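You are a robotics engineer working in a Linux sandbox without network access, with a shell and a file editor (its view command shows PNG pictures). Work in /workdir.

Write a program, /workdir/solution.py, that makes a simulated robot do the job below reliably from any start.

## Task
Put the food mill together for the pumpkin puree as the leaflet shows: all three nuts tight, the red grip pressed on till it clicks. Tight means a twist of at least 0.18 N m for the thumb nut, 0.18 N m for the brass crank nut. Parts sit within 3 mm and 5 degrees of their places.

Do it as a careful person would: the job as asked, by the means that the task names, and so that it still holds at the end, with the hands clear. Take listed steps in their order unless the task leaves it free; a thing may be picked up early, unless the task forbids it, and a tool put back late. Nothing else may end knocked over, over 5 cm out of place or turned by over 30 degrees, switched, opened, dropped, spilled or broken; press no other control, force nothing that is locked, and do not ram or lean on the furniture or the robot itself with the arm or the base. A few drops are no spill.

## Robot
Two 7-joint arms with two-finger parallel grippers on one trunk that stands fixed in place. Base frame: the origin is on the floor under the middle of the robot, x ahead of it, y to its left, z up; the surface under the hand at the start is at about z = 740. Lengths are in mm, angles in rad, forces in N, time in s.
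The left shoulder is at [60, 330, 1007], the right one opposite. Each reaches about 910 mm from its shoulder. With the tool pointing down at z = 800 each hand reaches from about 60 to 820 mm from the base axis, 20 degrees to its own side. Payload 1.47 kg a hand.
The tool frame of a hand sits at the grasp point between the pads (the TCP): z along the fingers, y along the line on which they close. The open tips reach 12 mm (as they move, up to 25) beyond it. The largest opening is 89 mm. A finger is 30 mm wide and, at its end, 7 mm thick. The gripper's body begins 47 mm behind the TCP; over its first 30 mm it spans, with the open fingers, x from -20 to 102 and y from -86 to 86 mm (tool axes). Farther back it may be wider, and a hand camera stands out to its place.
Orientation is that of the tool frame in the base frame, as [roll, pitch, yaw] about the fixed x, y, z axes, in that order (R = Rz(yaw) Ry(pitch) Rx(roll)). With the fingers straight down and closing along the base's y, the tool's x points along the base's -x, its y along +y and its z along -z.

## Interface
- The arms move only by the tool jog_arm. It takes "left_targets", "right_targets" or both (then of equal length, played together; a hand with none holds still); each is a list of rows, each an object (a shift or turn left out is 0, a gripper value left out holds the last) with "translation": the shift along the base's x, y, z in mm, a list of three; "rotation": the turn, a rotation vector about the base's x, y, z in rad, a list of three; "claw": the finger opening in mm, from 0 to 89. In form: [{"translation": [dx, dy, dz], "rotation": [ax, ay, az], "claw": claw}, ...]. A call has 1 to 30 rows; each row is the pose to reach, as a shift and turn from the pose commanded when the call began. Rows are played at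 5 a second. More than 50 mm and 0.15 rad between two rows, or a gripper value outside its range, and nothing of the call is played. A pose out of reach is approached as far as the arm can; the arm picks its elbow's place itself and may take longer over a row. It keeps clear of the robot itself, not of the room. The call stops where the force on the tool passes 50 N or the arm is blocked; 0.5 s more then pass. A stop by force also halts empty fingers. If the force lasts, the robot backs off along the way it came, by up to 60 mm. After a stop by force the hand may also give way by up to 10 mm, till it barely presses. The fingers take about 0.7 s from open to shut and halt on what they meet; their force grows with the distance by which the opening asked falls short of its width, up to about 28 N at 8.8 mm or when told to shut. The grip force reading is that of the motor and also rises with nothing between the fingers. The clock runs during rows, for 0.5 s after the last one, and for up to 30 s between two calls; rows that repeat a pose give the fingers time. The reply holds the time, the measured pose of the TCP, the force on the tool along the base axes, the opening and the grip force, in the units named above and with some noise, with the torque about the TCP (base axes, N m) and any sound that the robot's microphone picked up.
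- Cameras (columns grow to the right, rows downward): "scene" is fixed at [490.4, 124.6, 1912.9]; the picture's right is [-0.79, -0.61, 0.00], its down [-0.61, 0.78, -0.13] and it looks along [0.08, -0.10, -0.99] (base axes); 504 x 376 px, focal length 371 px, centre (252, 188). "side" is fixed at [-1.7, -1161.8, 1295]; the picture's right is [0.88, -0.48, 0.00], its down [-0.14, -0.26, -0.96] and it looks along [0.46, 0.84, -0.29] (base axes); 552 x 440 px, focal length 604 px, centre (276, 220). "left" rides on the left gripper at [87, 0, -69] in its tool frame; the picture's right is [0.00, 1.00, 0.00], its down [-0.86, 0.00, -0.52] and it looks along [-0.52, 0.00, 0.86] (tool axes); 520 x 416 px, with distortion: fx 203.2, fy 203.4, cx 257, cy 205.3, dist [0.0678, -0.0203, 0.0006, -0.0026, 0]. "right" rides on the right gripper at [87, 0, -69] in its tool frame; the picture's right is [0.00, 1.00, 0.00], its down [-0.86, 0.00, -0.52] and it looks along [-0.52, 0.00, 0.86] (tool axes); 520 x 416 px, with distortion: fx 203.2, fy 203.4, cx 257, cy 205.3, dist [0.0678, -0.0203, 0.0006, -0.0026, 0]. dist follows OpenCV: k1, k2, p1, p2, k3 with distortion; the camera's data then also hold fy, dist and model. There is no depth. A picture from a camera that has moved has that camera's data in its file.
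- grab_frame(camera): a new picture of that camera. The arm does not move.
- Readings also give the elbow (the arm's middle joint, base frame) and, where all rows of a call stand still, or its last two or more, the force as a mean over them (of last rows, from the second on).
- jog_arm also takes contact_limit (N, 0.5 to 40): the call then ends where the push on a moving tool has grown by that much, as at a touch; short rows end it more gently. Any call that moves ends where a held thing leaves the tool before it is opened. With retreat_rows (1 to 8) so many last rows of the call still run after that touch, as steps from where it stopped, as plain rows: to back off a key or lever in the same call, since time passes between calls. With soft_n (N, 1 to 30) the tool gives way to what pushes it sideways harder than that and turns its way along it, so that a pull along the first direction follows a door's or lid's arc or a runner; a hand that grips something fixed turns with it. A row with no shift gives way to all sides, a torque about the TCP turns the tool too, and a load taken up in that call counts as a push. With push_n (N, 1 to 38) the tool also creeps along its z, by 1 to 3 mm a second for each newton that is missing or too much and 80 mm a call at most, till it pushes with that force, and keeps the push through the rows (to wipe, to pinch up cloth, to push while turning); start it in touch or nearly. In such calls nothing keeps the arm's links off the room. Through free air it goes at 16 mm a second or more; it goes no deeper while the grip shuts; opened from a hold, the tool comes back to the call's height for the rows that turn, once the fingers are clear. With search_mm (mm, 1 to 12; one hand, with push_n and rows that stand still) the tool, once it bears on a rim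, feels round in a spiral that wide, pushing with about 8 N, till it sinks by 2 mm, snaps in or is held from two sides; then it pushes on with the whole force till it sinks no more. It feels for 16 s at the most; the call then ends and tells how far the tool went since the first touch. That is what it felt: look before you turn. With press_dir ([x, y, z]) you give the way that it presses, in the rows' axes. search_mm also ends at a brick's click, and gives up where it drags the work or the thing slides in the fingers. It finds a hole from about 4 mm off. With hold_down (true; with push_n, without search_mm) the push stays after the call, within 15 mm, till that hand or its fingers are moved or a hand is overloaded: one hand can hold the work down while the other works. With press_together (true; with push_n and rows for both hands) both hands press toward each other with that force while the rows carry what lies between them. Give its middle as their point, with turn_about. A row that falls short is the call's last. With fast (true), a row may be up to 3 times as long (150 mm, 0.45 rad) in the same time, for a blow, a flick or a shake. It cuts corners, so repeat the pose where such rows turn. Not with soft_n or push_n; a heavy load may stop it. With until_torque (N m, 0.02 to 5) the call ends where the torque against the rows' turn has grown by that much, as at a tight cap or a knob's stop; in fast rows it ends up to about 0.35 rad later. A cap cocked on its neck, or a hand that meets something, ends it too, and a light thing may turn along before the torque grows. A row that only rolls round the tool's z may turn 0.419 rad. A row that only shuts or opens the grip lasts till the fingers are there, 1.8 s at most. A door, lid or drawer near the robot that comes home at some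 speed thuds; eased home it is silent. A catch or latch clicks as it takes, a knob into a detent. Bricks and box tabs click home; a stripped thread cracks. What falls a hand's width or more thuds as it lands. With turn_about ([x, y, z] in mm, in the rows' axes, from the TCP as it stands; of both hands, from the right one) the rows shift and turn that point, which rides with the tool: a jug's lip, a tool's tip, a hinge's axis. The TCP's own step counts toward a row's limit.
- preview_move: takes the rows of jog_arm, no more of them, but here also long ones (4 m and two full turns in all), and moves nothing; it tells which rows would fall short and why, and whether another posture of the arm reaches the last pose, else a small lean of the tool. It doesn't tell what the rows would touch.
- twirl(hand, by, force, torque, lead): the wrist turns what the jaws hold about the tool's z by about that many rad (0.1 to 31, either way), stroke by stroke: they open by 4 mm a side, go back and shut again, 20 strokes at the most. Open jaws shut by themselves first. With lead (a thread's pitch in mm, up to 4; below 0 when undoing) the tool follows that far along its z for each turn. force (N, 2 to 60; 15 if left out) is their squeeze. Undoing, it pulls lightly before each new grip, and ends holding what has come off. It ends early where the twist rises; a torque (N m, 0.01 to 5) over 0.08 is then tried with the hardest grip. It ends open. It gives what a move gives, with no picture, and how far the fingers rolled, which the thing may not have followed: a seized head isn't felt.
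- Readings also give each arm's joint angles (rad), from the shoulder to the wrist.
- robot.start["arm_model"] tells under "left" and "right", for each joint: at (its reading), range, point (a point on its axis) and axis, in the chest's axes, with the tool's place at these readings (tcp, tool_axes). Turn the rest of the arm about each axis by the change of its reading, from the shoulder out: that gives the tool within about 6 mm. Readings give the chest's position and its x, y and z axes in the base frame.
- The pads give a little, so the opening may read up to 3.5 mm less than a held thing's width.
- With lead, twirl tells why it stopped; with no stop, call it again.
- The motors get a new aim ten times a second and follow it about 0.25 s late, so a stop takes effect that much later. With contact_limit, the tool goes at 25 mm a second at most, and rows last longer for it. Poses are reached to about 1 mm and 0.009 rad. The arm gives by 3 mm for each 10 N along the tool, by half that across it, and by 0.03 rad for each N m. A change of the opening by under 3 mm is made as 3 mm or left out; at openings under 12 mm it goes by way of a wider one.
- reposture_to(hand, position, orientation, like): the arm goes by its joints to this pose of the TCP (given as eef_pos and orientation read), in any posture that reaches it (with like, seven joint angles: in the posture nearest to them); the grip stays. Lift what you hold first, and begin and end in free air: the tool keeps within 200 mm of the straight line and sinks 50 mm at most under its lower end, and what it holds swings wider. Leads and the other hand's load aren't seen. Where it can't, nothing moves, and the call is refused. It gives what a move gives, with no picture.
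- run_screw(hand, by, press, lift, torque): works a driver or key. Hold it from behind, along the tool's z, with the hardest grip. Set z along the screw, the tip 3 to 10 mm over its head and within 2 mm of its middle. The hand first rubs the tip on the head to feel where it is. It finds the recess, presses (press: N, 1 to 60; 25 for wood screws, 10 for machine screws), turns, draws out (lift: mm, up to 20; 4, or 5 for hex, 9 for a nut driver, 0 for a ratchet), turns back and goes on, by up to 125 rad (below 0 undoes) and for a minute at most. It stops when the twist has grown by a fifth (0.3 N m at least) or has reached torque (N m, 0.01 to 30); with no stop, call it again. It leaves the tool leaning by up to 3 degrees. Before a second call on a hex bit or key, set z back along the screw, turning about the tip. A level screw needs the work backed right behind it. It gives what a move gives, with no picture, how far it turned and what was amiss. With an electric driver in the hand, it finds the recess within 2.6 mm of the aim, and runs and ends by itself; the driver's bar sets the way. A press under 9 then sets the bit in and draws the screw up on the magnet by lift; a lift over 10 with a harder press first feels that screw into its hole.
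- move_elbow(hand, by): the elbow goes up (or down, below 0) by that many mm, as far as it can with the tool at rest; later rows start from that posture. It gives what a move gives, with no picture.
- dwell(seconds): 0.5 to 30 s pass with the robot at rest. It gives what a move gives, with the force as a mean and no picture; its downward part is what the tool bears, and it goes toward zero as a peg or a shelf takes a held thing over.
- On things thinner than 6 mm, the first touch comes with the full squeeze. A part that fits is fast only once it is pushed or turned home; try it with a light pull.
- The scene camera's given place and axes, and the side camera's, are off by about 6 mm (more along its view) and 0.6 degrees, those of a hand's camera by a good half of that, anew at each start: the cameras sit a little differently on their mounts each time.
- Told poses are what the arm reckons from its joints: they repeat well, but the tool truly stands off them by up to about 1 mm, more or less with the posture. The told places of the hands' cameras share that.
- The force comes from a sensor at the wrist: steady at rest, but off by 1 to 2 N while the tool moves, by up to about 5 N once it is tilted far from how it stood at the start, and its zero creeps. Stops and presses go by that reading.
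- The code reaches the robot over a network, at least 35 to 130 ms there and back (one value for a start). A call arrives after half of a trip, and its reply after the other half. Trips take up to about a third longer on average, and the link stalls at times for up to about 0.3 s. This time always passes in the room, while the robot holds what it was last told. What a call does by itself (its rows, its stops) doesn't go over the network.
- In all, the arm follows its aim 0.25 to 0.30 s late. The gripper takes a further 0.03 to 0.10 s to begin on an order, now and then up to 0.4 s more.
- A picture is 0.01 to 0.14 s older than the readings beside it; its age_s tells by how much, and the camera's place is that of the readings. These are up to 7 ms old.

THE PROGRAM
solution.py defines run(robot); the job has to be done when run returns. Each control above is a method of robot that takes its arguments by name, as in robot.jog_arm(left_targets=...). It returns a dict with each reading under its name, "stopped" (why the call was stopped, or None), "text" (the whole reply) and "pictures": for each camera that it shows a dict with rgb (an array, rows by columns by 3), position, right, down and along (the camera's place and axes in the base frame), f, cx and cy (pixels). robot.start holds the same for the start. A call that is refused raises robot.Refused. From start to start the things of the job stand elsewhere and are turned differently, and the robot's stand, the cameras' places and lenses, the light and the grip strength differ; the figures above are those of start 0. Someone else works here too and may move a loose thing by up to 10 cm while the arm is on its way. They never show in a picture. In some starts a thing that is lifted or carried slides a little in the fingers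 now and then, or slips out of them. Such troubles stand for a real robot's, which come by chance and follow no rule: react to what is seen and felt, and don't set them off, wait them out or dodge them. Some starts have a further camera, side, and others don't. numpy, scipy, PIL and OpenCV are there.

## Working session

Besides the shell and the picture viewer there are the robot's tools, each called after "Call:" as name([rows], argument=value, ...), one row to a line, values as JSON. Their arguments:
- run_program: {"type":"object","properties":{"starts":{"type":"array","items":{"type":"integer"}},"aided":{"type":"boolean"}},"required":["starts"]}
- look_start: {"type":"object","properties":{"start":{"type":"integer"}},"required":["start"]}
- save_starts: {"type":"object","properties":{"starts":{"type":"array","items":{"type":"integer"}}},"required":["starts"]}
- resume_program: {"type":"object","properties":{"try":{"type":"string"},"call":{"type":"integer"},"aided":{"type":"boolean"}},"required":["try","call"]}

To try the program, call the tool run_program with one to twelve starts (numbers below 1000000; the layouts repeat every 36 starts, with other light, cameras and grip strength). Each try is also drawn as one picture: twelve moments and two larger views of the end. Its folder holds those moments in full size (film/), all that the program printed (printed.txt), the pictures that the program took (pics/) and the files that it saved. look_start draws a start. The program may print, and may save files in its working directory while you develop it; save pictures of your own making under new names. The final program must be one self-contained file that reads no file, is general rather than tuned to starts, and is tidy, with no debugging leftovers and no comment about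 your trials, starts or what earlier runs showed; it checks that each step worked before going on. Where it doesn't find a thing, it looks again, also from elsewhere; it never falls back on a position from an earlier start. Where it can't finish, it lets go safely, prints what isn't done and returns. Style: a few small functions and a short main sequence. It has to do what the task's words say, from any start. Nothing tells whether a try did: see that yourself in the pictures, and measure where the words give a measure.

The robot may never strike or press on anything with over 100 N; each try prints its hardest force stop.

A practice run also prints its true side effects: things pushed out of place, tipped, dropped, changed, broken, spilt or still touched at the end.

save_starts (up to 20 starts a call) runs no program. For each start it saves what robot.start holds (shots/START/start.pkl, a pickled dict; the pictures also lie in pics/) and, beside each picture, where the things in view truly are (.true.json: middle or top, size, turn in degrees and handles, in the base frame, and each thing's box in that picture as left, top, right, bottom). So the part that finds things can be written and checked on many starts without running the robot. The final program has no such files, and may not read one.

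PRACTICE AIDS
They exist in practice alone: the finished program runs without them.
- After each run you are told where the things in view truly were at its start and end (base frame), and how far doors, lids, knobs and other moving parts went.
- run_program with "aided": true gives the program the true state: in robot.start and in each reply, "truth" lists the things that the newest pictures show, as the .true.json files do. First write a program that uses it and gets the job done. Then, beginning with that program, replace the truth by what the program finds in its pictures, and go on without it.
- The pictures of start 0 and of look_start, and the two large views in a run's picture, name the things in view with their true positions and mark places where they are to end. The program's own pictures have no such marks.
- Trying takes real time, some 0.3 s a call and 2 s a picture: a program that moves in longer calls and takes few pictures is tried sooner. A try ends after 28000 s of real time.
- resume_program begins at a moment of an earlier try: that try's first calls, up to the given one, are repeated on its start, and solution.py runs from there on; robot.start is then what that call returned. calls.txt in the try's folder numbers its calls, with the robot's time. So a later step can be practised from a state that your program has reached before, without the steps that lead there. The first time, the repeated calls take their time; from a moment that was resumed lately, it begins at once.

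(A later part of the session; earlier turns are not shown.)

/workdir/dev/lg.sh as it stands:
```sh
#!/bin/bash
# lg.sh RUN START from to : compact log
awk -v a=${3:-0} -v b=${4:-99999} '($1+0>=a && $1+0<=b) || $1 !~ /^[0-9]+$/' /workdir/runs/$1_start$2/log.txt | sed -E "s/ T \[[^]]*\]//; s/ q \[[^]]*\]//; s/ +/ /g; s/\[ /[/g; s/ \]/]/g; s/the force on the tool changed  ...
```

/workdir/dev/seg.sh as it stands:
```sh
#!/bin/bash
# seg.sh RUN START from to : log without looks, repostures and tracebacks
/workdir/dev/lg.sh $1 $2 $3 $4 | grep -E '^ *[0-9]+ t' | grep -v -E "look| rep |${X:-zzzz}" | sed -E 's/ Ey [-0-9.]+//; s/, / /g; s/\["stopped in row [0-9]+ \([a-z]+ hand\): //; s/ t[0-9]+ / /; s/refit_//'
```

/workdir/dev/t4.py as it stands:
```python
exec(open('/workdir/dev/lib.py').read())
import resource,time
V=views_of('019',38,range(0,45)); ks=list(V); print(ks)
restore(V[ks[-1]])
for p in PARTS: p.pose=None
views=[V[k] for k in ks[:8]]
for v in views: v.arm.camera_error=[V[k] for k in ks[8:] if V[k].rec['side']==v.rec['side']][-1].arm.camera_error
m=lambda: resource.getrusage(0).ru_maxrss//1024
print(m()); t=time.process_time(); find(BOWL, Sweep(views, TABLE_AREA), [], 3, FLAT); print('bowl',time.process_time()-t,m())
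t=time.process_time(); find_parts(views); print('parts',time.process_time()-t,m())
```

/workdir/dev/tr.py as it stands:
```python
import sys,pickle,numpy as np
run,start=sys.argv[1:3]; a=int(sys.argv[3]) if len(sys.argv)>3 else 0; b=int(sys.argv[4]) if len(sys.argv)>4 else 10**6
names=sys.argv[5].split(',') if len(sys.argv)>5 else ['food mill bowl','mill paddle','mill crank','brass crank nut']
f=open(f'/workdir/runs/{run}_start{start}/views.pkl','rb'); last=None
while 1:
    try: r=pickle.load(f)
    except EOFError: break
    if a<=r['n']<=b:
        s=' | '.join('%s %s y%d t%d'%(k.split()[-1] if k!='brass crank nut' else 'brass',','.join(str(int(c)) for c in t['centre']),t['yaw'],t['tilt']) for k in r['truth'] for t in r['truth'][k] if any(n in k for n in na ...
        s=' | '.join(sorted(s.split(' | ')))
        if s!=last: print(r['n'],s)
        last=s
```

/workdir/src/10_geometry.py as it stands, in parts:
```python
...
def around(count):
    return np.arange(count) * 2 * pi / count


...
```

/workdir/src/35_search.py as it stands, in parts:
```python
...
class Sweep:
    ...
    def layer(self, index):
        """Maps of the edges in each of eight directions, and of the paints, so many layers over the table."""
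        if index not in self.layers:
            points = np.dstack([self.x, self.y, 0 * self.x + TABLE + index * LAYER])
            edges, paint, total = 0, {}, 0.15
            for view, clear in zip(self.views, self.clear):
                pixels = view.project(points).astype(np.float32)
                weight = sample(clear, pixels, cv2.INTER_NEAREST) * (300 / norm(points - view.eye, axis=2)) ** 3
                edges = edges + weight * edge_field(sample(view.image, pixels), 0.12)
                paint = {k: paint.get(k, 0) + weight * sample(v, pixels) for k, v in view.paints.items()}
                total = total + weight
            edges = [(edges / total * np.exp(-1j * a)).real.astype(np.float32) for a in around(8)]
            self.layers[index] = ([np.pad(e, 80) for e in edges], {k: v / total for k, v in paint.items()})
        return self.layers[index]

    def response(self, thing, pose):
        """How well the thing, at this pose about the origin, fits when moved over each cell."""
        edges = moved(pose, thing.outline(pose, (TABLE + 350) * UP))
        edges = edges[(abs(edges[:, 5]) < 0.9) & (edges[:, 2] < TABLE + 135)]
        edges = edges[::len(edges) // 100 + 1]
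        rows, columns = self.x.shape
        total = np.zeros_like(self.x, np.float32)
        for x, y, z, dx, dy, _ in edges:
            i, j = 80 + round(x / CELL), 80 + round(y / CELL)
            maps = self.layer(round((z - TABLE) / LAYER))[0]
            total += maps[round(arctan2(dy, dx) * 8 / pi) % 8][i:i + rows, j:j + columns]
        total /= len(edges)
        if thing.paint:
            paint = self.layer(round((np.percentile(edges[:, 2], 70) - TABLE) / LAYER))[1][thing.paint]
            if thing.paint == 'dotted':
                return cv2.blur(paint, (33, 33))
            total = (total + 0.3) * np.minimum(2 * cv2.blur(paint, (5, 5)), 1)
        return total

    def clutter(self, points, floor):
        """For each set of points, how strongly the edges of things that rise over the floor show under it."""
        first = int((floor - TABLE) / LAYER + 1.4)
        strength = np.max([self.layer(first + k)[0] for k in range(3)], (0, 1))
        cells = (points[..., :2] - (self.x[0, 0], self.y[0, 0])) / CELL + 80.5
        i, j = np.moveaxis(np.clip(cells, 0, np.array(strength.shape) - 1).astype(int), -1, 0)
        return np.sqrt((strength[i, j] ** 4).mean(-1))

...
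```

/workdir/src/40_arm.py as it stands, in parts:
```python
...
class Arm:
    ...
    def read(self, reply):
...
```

```bash
cd /workdir; export OMP_NUM_THREADS=1; python3 - <<'E'
def sub(f,a,b):
    s=open(f).read(); assert s.count(a)==1,(f,a,s.count(a)); open(f,'w').write(s.replace(a,b))
f='src/35_search.py'
sub(f,"""            edges = [(edges / total * np.exp(-1j * a)).real.astype(np.float32) for a in around(8)]
            self.layers[index] = ([np.pad(e, 80) for e in edges], {k: v / total for k, v in paint.items()})""",
"""            edges = [np.pad((100 * edges / total * np.exp(-1j * a)).real.round().astype(np.int8), 80) for a in around(8)]
            self.layers[index] = edges, {k: np.float32(v / total) for k, v in paint.items()}""")
sub(f,"total = np.zeros_like(self.x, np.float32)","total = np.zeros_like(self.x, np.int16)")
sub(f,"total /= len(edges)","total = total / np.float32(100 * len(edges))")
sub(f,"for k in range(3)], (0, 1))","for k in range(3)], (0, 1)) / 100")
sub(f,"Maps of the edges in each of eight directions, and of the paints,","Maps of the edges in each of eight directions (in percent), and of the paints,")
E
python3 dev/t4.py | tail -3; rm -rf runs/019_start{37,40,43,45,46,48,52,59,63,70}; for s in 38 71; do grep -E 'TQ|> screw' runs/019_start$s/log.txt | sed -E 's/^ *[0-9]+ t[0-9]+ w[0-9]+ +//; s/TQ //; s/\.0,/,/; s/\.0\]/]/'; done
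```

```text
276
bowl 2.6788388419999998 312
parts 19.732370782 375
> screw right arc 37 pitch 0
35.90 tq 0.00 gap 24.5 z 872.0 nut -49 bowl -90 [627, 12] paddle -90 crank 69
36.70 tq 0.02 gap 24.1 z 871.7 nut -94 bowl -90 [627, 12] paddle -90 crank 69
37.49 tq 0.03 gap 24.1 z 871.5 nut -139 bowl -90 [627, 12] paddle -90 crank 69
38.28 tq 0.11 gap 24.1 z 871.6 nut 175 bowl -90 [627, 12] paddle -90 crank 69
38.65 tq 0.34 gap 24.1 z 872.6 nut 159 bowl -90 [628, 11] paddle -90 crank 69
> screw left arc 37 pitch 0
35.90 tq 0.03 gap 24.1 z 872.0 nut -48 bowl -91 [628, 16] paddle -91 crank 69
36.68 tq 0.00 gap 24.1 z 871.8 nut -93 bowl -91 [628, 16] paddle -91 crank 69
37.49 tq -0.02 gap 24.1 z 871.6 nut -139 bowl -91 [628, 16] paddle -91 crank 69
38.29 tq 0.05 gap 24.1 z 871.3 nut 176 bowl -91 [628, 16] paddle -91 crank 69
39.07 tq 0.39 gap 24.1 z 872.5 nut 137 bowl -92 [627, 16] paddle -92 crank 69
> screw left arc 24 pitch 0
36.01 tq 0.03 gap 24.1 z 885.4 nut 36 bowl -92 [627, 16] paddle -98 crank -91
36.67 tq 0.05 gap 24.1 z 885.3 nut -2 bowl -92 [627, 16] paddle -98 crank -91
37.46 tq 0.04 gap 24.1 z 886.2 nut -53 bowl -92 [627, 16] paddle -98 crank -91
38.27 tq 0.05 gap 24.1 z 885.8 nut -98 bowl -92 [627, 16] paddle -98 crank -92
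39.06 tq 0.08 gap 24.1 z 885.7 nut -144 bowl -92 [627, 16] paddle -99 crank -92
39.46 tq 0.11 gap 24.1 z 885.6 nut -166 bowl -92 [627, 16] paddle -99 crank -92
39.73 tq 0.15 gap 24.1 z 885.5 nut 178 bowl -92 [627, 16] paddle -99 crank -92
40.13 tq 0.17 gap 24.8 z 886.2 nut 156 bowl -92 [627, 16] paddle -100 crank -92
40.54 tq 0.18 gap 24.8 z 886.0 nut 132 bowl -92 [627, 16] paddle -100 crank -93
40.93 tq 0.27 gap 24.8 z 885.9 nut 110 bowl -92 [627, 16] paddle -100 crank -93
40.88 tq 0.07 gap 24.5 z 885.1 nut 110 bowl -92 [627, 16] paddle -99 crank -92
40.84 tq -0.05 gap 24.5 z 885.0 nut 111 bowl -92 [627, 16] paddle -99 crank -91
40.79 tq -0.11 gap 24.1 z 885.0 nut 113 bowl -92 [627, 16] paddle -98 crank -91
40.75 tq -0.11 gap 24.1 z 885.0 nut 115 bowl -92 [627, 16] paddle -98 crank -91
> screw left arc 37 pitch 0
35.91 tq -0.01 gap 24.3 z 872.5 nut 169 bowl 9 [472, -2] paddle 9 crank -20
36.70 tq -0.02 gap 24.3 z 872.3 nut 123 bowl 9 [472, -2] paddle 9 crank -20
37.51 tq -0.00 gap 24.3 z 872.2 nut 78 bowl 9 [472, -2] paddle 9 crank -20
38.29 tq 0.32 gap 24.0 z 872.1 nut 34 bowl 9 [472, -2] paddle 9 crank -20
> screw left arc 37 pitch 0
35.87 tq -0.02 gap 24.0 z 872.3 nut 19 bowl 7 [469, -6] paddle 6 crank -20
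36.67 tq 0.02 gap 24.0 z 872.2 nut -27 bowl 6 [469, -6] paddle 6 crank -20
37.47 tq 0.01 gap 24.0 z 872.1 nut -72 bowl 6 [469, -6] paddle 6 crank -20
38.26 tq 0.18 gap 24.0 z 872.0 nut -118 bowl 6 [469, -6] paddle 6 crank -20
38.65 tq 0.36 gap 24.0 z 872.3 nut -135 bowl 6 [469, -6] paddle 6 crank -20
> screw right arc 12 pitch 32
35.85 tq -0.02 gap 25.7 z 892.7 nut 8 bowl 6 [469, -6] paddle -1 crank 5
36.52 tq 0.03 gap 24.0 z 891.9 nut -18 bowl 6 [469, -6] paddle -2 crank 5
37.30 tq 0.06 gap 24.0 z 893.3 nut -67 bowl 6 [469, -6] paddle -4 crank 4
37.97 tq 0.10 gap 24.0 z 892.8 nut -106 bowl 6 [469, -6] paddle -4 crank 5
38.37 tq 0.10 gap 24.3 z 893.2 nut -132 bowl 6 [469, -6] paddle -4 crank 5
38.75 tq 0.31 gap 24.3 z 893.0 nut -154 bowl 6 [469, -6] paddle -5 crank 4
38.71 tq -0.01 gap 24.3 z 891.9 nut -154 bowl 6 [469, -6] paddle -4 crank 4
38.66 tq -0.15 gap 24.0 z 891.9 nut -153 bowl 6 [469, -6] paddle -4 crank 5
38.61 tq -0.18 gap 24.0 z 892.0 nut -152 bowl 6 [469, -6] paddle -3 crank 5
38.56 tq -0.21 gap 24.0 z 891.9 nut -150 bowl 6 [469, -6] paddle -3 crank 6
```

```bash
cd /workdir; export W=170 X='refit_mill|load match'; a=$(grep '> fasten_grip' runs/019_start38/log.txt | head -1 | awk '{print $1}'); dev/seg.sh 019 38 $a 9999 | grep -v -E "^ *[0-9]+ \. . [0-9]+ \[" ; python3 dev/tr.py 019 38 $((a-10)) 9999 'mill crank',paddle,grip,brass; for s in 38 71; do grep -E "= lower|= gauge|push_n': 4" runs/019_start$s/log.txt | awk '{ if ($4==".") printf "w "; else if ($5=="gauge") printf "\n%s gauge %s %s %s %s: ", $1,$(NF-4),$(NF-3),$(NF-2),$(NF-5); else printf "%s:%s,%s | ", $1,$6,$8}'; echo; done
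```

```text
 712 = part True m0.62/63 red grip [610.8 -70.8 896.4] y-90.3 t0.5 ERR [-5.2 2.2 1.4] (y141 t1)
 712 = sits True red grip
 712 > fasten_grip 
 717 = part True m0.50/76 crank [615.4 -39.6 872.8] y-90.2 t5.6 ERR [0.4 0.4 -2.2] (y-88 t1)
 717 = part True m0.59/64 red grip [618.7 -70.9 895.] y-90.2 t0.3 ERR [2.7 2.1 -0.] (y141 t1)
 719 . r 9 {cl: 4} [619.2 -71. 939.7] [-179.9 0.3 30.] F [0.6 0.3 0.9] g 0.0 TOUCH
 720 . r 8 {'push_n': 12} [621.3 -71.8 938.2] [179.6 -0.5 30.3] F [0.4 -1.8 12.0] g 0.0 
 721 . r 8 {'push_n': 16} [622.6 -72.4 937.4] [179.6 -0.7 30.3] F [-0.1 -3.8 15.8] g 0.0 ['heard: snap']
 722 = assemble DONE red grip
 722 > set_crank 
 728 = part True m0.67/138 crank [617.7 -37.7 872.6] y-86.1 t5.6 ERR [0.7 2.3 -2.4] (y-87 t1)
 728 = part True m0.71/147 paddle [631.4 -4.5 828.3] y-92.4 t0.7 ERR [2.4 3.5 -1.7] (y-94 t1)
 728 = plan_carry 1.88 left lean 2>8 yaw -86>-88 goal [615.4 -3.7 863.3]
 733 . l 17 {cl: 4} [617.4 -34.4 888.8] [-179.8 -2.4 -86.] F [0.2 0.1 -0.2] g 41.5 
 744 = part True m0.63/156 crank [617.6 -38.8 875.7] y-87.8 t0.4 ERR [0.6 2.2 -0.3] (y-88 t1)
 744 = part True m0.65/140 paddle [632.8 -7.8 828.2] y-93.6 t1.5 ERR [2.8 3.2 -1.8] (y-95 t1)
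 744 = set_crank SET
 748 END
704 brass 614,-8,881 y117 t1 | crank 615,-40,875 y-89 t1 | grip 612,-72,938 y140 t0 | paddle 629,-9,830 y-96 t1
706 brass 614,-8,881 y117 t1 | crank 615,-40,875 y-89 t1 | grip 617,-75,918 y142 t1 | paddle 629,-9,830 y-96 t1
712 brass 614,-8,880 y118 t1 | crank 615,-40,875 y-88 t1 | grip 616,-73,895 y141 t1 | paddle 628,-9,830 y-96 t1
726 brass 615,-8,881 y119 t1 | crank 617,-40,875 y-87 t1 | grip 619,-74,893 y140 t1 | paddle 629,-8,830 y-94 t1
742 brass 615,-9,881 y118 t1 | crank 617,-41,876 y-88 t1 | grip 618,-74,896 y139 t1 | paddle 630,-11,830 y-95 t1
55:True,0.2 | 79:True,-1.2 | w w w w w w 108:False,54.5 | w w w w w w 120:False,55.3 | 126:True,-1.1 | w w w w w w 155:False,7.6 | w w w w w w 167:False,8.0 | w w w w w w 179:False,8.1 | 215:True,-0.9 | 
237 gauge 5. -2.5 -16.5] [: w 241:True,-1.4 | 
351 gauge -7.8 -3.5 -16.6] [: 354:True,-1.4 | 473:True,-2.3 | 
539 gauge 5.9 -3.7 -11.6] [: 542:True,-0.4 | w 709:True,-3.3 | 
56:True,-0.5 | 79:True,-2.3 | 101:True,-0.4 | 169:True,-0.1 | 
191 gauge 1.8 -2.6 -16.8] [: w 195:True,-0.6 | 
302 gauge 0.9 -2.9 -18.1] [: 305:True,-1.2 | 425:True,-2.4 | 
447 gauge -0.8 -3.2 -15.7] [: 450:True,-0.7 | 648:True,-4.0 | 
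```

```bash
cd /workdir && wc -l src/*.py && cat src/70_steps.py
```

```text
   86 src/10_geometry.py
  199 src/20_shapes.py
  192 src/30_vision.py
  156 src/35_search.py
  232 src/40_arm.py
  173 src/50_plan.py
  189 src/60_look.py
  253 src/70_steps.py
   52 src/80_run.py
  192 src/90_debug.py
 1724 total
# ---------------------------------------------------------------- putting parts in place

def pick(arm, part, grasp, views, avoid):
    """Takes the part up. Where the fingers land on something, the way that they close is added to avoid."""
    hold, others = HOLDS[part], known(part)
    arm.travel(part.pose @ grasp @ APPROACH, hold.opening)
    view, lean = arm.look(), 0.1 if tilt(part.pose) > 0.02 else 1e-4
    pose = fit(part, part.pose, [view, *views], others, (3, 3, 2, lean, lean, 0.1))
    if match(part, pose, [view], others)[0] < 0.2:
        raise Failed(f'the {part.name} is not where it was')
    part.pose = pose = on_table(part, pose)
    touched = arm.feel(pose @ grasp)
    if norm((arm.pose - pose @ grasp)[:3, 3]) > hold.spare + 2 * (not touched):
        avoid.append(arm.pose[:3, 1])
        raise Failed(f'the fingers do not get round the {part.name}')
    if touched:
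        arm.play([shift(z=1) @ arm.pose])
    if not arm.shut_on(hold.width):
        raise Failed(f'the fingers missed the {part.name}')
    arm.load, arm.held, arm.origin = part, inv(arm.pose) @ pose, pose


def set_down(arm, goal):
    """Puts the held part on the table."""
    arm.travel(shift(z=25) @ goal @ inv(arm.held))
    refit_load(arm, arm.look())
    arm.feel(shift(z=-20) @ goal @ inv(arm.held))
    arm.let_go()


def line_up(arm, spin):
    """Looks at the held part and the mill; gives the tool pose at which the part is on its seat."""
    view, seat = arm.look(), SEATS[arm.load]
    refit_load(arm, view)
    if not refit_mill([view]):
        raise Failed('the bowl is not where it was')
    if seat.host is not BOWL:
        refit_part(seat.host, [view])
    return seat.pose @ spin @ inv(arm.held)


def gauge(arm, target):
    """Sets the held nut off centre on the tip of its thread, to learn how high it sits in the fingers."""
    tip = shift(*4.4 * target[:3, 1] + SEATS[arm.load].entry * UP) @ target
    arm.follow(arm.way_to(shift(z=6) @ tip))
    if arm.feel(shift(z=-6) @ tip):
        arm.held = inv(arm.pose) @ shift(z=tip[2, 3] - arm.pose[2, 3]) @ arm.load.pose
    arm.play(arm.way_to(shift(z=10) @ arm.pose))


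def lower(arm, height):
    """Feels down till the tool bears at this height, wiping to and fro on each rim that it meets; tells whether it does."""
    rim, swing = np.inf, 0.04 * (arm.load is CRANK)
    for way, reach in zip(radians((0, 45, 22, 67, 11, 56, 0)), (2.5, 2.5, 4, 4, 4, 4, 0)):
        if height + 1.8 < arm.pose[2, 3] < rim - 1.2:
            arm.feel(shift(z=height - 7 - arm.pose[2, 3]) @ arm.pose)
            rim = arm.pose[2, 3]
        if arm.pose[2, 3] < height + 1.8 or not reach:
            return height - 6 < arm.pose[2, 3] < height + 1.8
        arm.play([shift(r * cos(a), r * sin(a)) @ about(arm.load.pose[:3, 3], turn(z=swing * r)) @ arm.pose
                  for a in (way, way + pi / 2) for r in reach * np.array([1, 2, 1, 0, -1, -2, -1, 0]) / 2],
                 push_n=4, press_dir=[0, 0, -1])


def insert(arm, goal):
    """Lowers the held part onto its seat and lets go."""
    part = arm.load
    seat = SEATS[part]
    spin, hover = inv(seat.pose) @ goal, shift(z=seat.entry + 6)
    arm.travel(shift(z=max(seat.entry + 25, 125 - seat.height)) @ goal @ inv(arm.held))
    for _ in range(3):
        target = line_up(arm, spin)
        if HOLDS[part] is NUT_HOLD:
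            gauge(arm, target)
        else:
            arm.feel(hover @ target)
        target = line_up(arm, spin)
        arm.follow(arm.way_to(hover @ target))
        if lower(arm, target[2, 3]):
            arm.let_go()
            return
        arm.play(arm.way_to(shift(z=target[2, 3] + seat.entry + 20 - arm.pose[2, 3]) @ arm.pose, 10))
    raise Failed(f'the {part.name} does not go onto its seat')


def sits(part, views):
    """Whether the views show the part on its seat; if so, it is taken to be there."""
    before, seat = part.pose, SEATS[part]
    part.pose, part.mounted = seat.pose, True
    part.mounted = refit_mill(views) and refit_part(part, views)
    if not part.mounted:
        part.pose = before
    elif part is BAR:
        part.pose = seat.pose
    return part.mounted


def carry(arms, part, avoid):
    """Takes the part to its seat, or to a stopover where it can't get there as it lies."""
    if part is CRANK:
        refit_part(PADDLE, locate_mill(arms))
    seat, views = SEATS[part], locate(arms, part)
    sweep = Sweep(views, (part.place[:2] - 90, part.place[:2] + 90), known())
    goals = np.array([seat.pose @ turn(z=spin) for spin in seat.spins])
    plan, direct = plan_carry(arms, part, goals, seat.entry + 25, sweep, avoid), True
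    if plan[0] > 4:
        middle = Sweep(close_views(nearest(arms, part.place), np.array([470, 0, 0])), ((300, -330), (690, 330)), known())
        for tip in part.tips[-1:] if part is GRIP else (0, part.tips[-1]):
            other = plan_carry(arms, part, stopovers(part, tip, middle), 40, sweep, avoid)
            if other[0] + 1 < plan[0]:
                plan, direct = other, False
    if plan[0] == np.inf:
        raise Failed(f'the {part.name} lies where no hand can take it')
    _, arm, grasp, goal = plan
    pick(arm, part, grasp, views, avoid)
    (insert if direct else set_down)(arm, goal)
    arm.rise(45)
    if direct and not sits(part, [arm.look()]):
        raise Failed(f'the {part.name} is not seen on its seat')


# ---------------------------------------------------------------- fastening

TIGHT = 0.22            # the torque in N m that a nut has to stand


def pivot(pose):
    """The point between the fingertips through which the axis of a gripped nut runs."""
    return apply(pose, (0, 0, fingertip(NUT_HOLD.width) - 9))


def strokes(arm, arc, push):
    """Turns the nut between the fingers till it is tight, in short steps once it bears; tells whether it got tight.

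    While the nut runs free the hand gives way sideways, lest it drag the mill.
    """
    stride, last = 3 if tilt(arc[0] @ DOWN) < 0.01 else 1, len(arc) - 1
    at, peak, most = len(arc) // 2, 0, 55
    while most > 0 and peak < TIGHT:
        back = shift(*(pivot(arm.pose) - pivot(arc[0]))[:2]) @ arc
        arm.follow([*back[at:0:-stride], back[0]])
        if not arm.shut_on(NUT_HOLD.width):
            raise Failed('the nut is not between the fingers')
        at = 0
        while at < last and most > 0 and peak < TIGHT:
            free, high = peak < 0.07, pivot(arm.pose)[2] > pivot(arc[0])[2] - 1
            count = min(6 if free else 3, last - at)
            eased = pivot(arm.pose) + GIVE * (arm.strain[:3] * (free, free, 1) - push * high * UP)
            step = shift(*eased - pivot(arc[0])) @ arc[at:at + count + 1]
            if arm.play([*step[:-1:stride], step[-1]]):
                raise Failed('the hand was stopped while it turned a nut')
            peak = max(peak, arm.strain[5] + np.cross(arm.pose[:3, 3] - pivot(arm.pose), arm.strain[:3])[2] / 1000)
            at, most = at + count, min(most - count * NOTCH, np.inf if peak < 0.07 else 3.5)
        arm.let_go(12)
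    if push > 4:
        arm.shut_on(NUT_HOLD.width)
        for _ in range(4):
            arm.play([about(pivot(arm.pose), turn(z=0.05)) @ arm.pose])
        arm.let_go(12)
    return peak > 0.15


def screw(arm, nut, arc, push):
    """Brings the fingers round the nut and turns it along the arc till it is down and tight."""
    middle = len(arc) // 2
    arm.travel(shift(z=35) @ arc[middle], NUT_HOLD.opening)
    inspect(arm, nut)
    arc = shift(*(nut.pose[:3, 3] - pivot(arc[0]))[:2]) @ arc
    if arm.feel(arc[middle]):
        raise Failed(f'the fingers do not get round the {nut.name}')
    tight = strokes(arm, arc, push)
    arm.rise(35)
    arm.follow(arm.way_to(shift(z=35) @ arc[middle]))
    inspect(arm, nut)
    if not tight or nut.pose[2, 3] > SEATS[nut].pose[2, 3] - 2:
        raise Failed(f'the {nut.name} did not get tight')


def fasten_bar(arms, nut):
    """Tightens a thumb nut with the arm that has more room round it."""
    ground = Ground(known(nut))
    (worth, arc), arm = max(((turning_arc(arm, nut, ground), arm) for arm in arms), key=lambda plan: plan[0][0])
    if not worth:
        raise Failed(f'no hand can turn the {nut.name}')
    screw(arm, nut, arc, 3)


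def fasten_crank(arms, nut):
    """Tightens the brass nut while the other hand holds the crank by its pin."""
    set_crank(arms, 0.15)
    plan = plan_steadying(arms)
    if not plan:
        raise Failed('no hand can hold the crank')
    helper, grasp, arc = plan
    helper.travel(CRANK.pose @ grasp @ APPROACH, 30)
    inspect(helper, CRANK)
    if helper.feel(CRANK.pose @ grasp) or not helper.shut_on(PIN_HOLD.width):
        raise Failed('the fingers missed the crank')
    helper.steadying = True
    screw(helper.other, nut, arc, 6)
    helper.other.park()
    helper.let_go()
    helper.follow(helper.way_to(helper.pose @ APPROACH, 15))


def set_crank(arms, tolerance):
    """Turns the crank, and the paddle with it, till it lies along the bar."""
    for _ in range(7):
        views = locate_mill(arms)
        if not refit_part(CRANK, views):
            raise Failed('the crank is not in its place')
        play = wrap(twist(CRANK.pose) - twist(PADDLE.pose)) if refit_part(PADDLE, views) else 0
        off = wrap(twist(BOWL.pose) - twist(CRANK.pose) + np.clip(play, -0.14, 0.14) / 2)
        if abs(off) < tolerance:
            return
        swing = np.array([shift(*CRANK.pose[:3, 3]) @ turn(z=twist(CRANK.pose) + a) @ inv(CRANK.pose)
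                          for a in spread(0, np.clip(off, -1.2, 1.2), 0.06)])
        sweep = Sweep(views, (CRANK.place[:2] - 90, CRANK.place[:2] + 90), known())
        plan = plan_carry(arms, CRANK, swing[-1:] @ CRANK.pose, 40, sweep, [])
        if plan[0] == np.inf:
            raise Failed('no hand can turn the crank')
        _, arm, grasp, _ = plan
        arm.travel(CRANK.pose @ grasp @ APPROACH, HOLDS[CRANK].opening)
        if arm.feel(CRANK.pose @ grasp) or not arm.shut_on(HOLDS[CRANK].width):
            raise Failed('the fingers missed the crank')
        arm.play(shift(*GIVE * arm.strain[:3]) @ swing @ arm.pose)
        arm.let_go()
        arm.rise(45)
    raise Failed('the crank does not stay along the bar')


def fasten_grip(arms, grip):
    """Presses the grip on with shut fingers, harder and harder till it clicks."""
    top = shift(*apply(grip.pose, (0, 0, 42)))
    hands = np.array([top @ hand_pose((0, 0, 0), yaw, lean) @ shift(z=-fingertip(0))
                      for yaw, lean in product(around(24), radians((0, 8, 16)))])
    costs = np.array([effort(arm, hands, Ground(known(grip)), 0, 20) for arm in arms])
    which, index = np.unravel_index(costs.argmin(), costs.shape)
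    arm, hand = arms[which], inv(top) @ hands[index]
    arm.travel(shift(z=30) @ top @ hand, 0)
    inspect(arm, CRANK, grip)
    top = shift(*apply(grip.pose, (0, 0, 42)))
    arm.follow(arm.way_to(shift(z=8) @ top @ hand))
    if not arm.feel(shift(z=-8) @ top @ hand):
        raise Failed(f'the fingers missed the {grip.name}')
    for force in range(12, 37, 4):
        arm.play([arm.pose] * 8, push_n=force, press_dir=[0, 0, -1])
        clicked = re.search('heard:.*(snap|click)', arm.text)
        if clicked:
            break
    arm.play(arm.way_to(shift(z=GIVE * force + 25) @ arm.pose, 4))
    if not clicked:
        raise Failed(f'the {grip.name} did not click')
```

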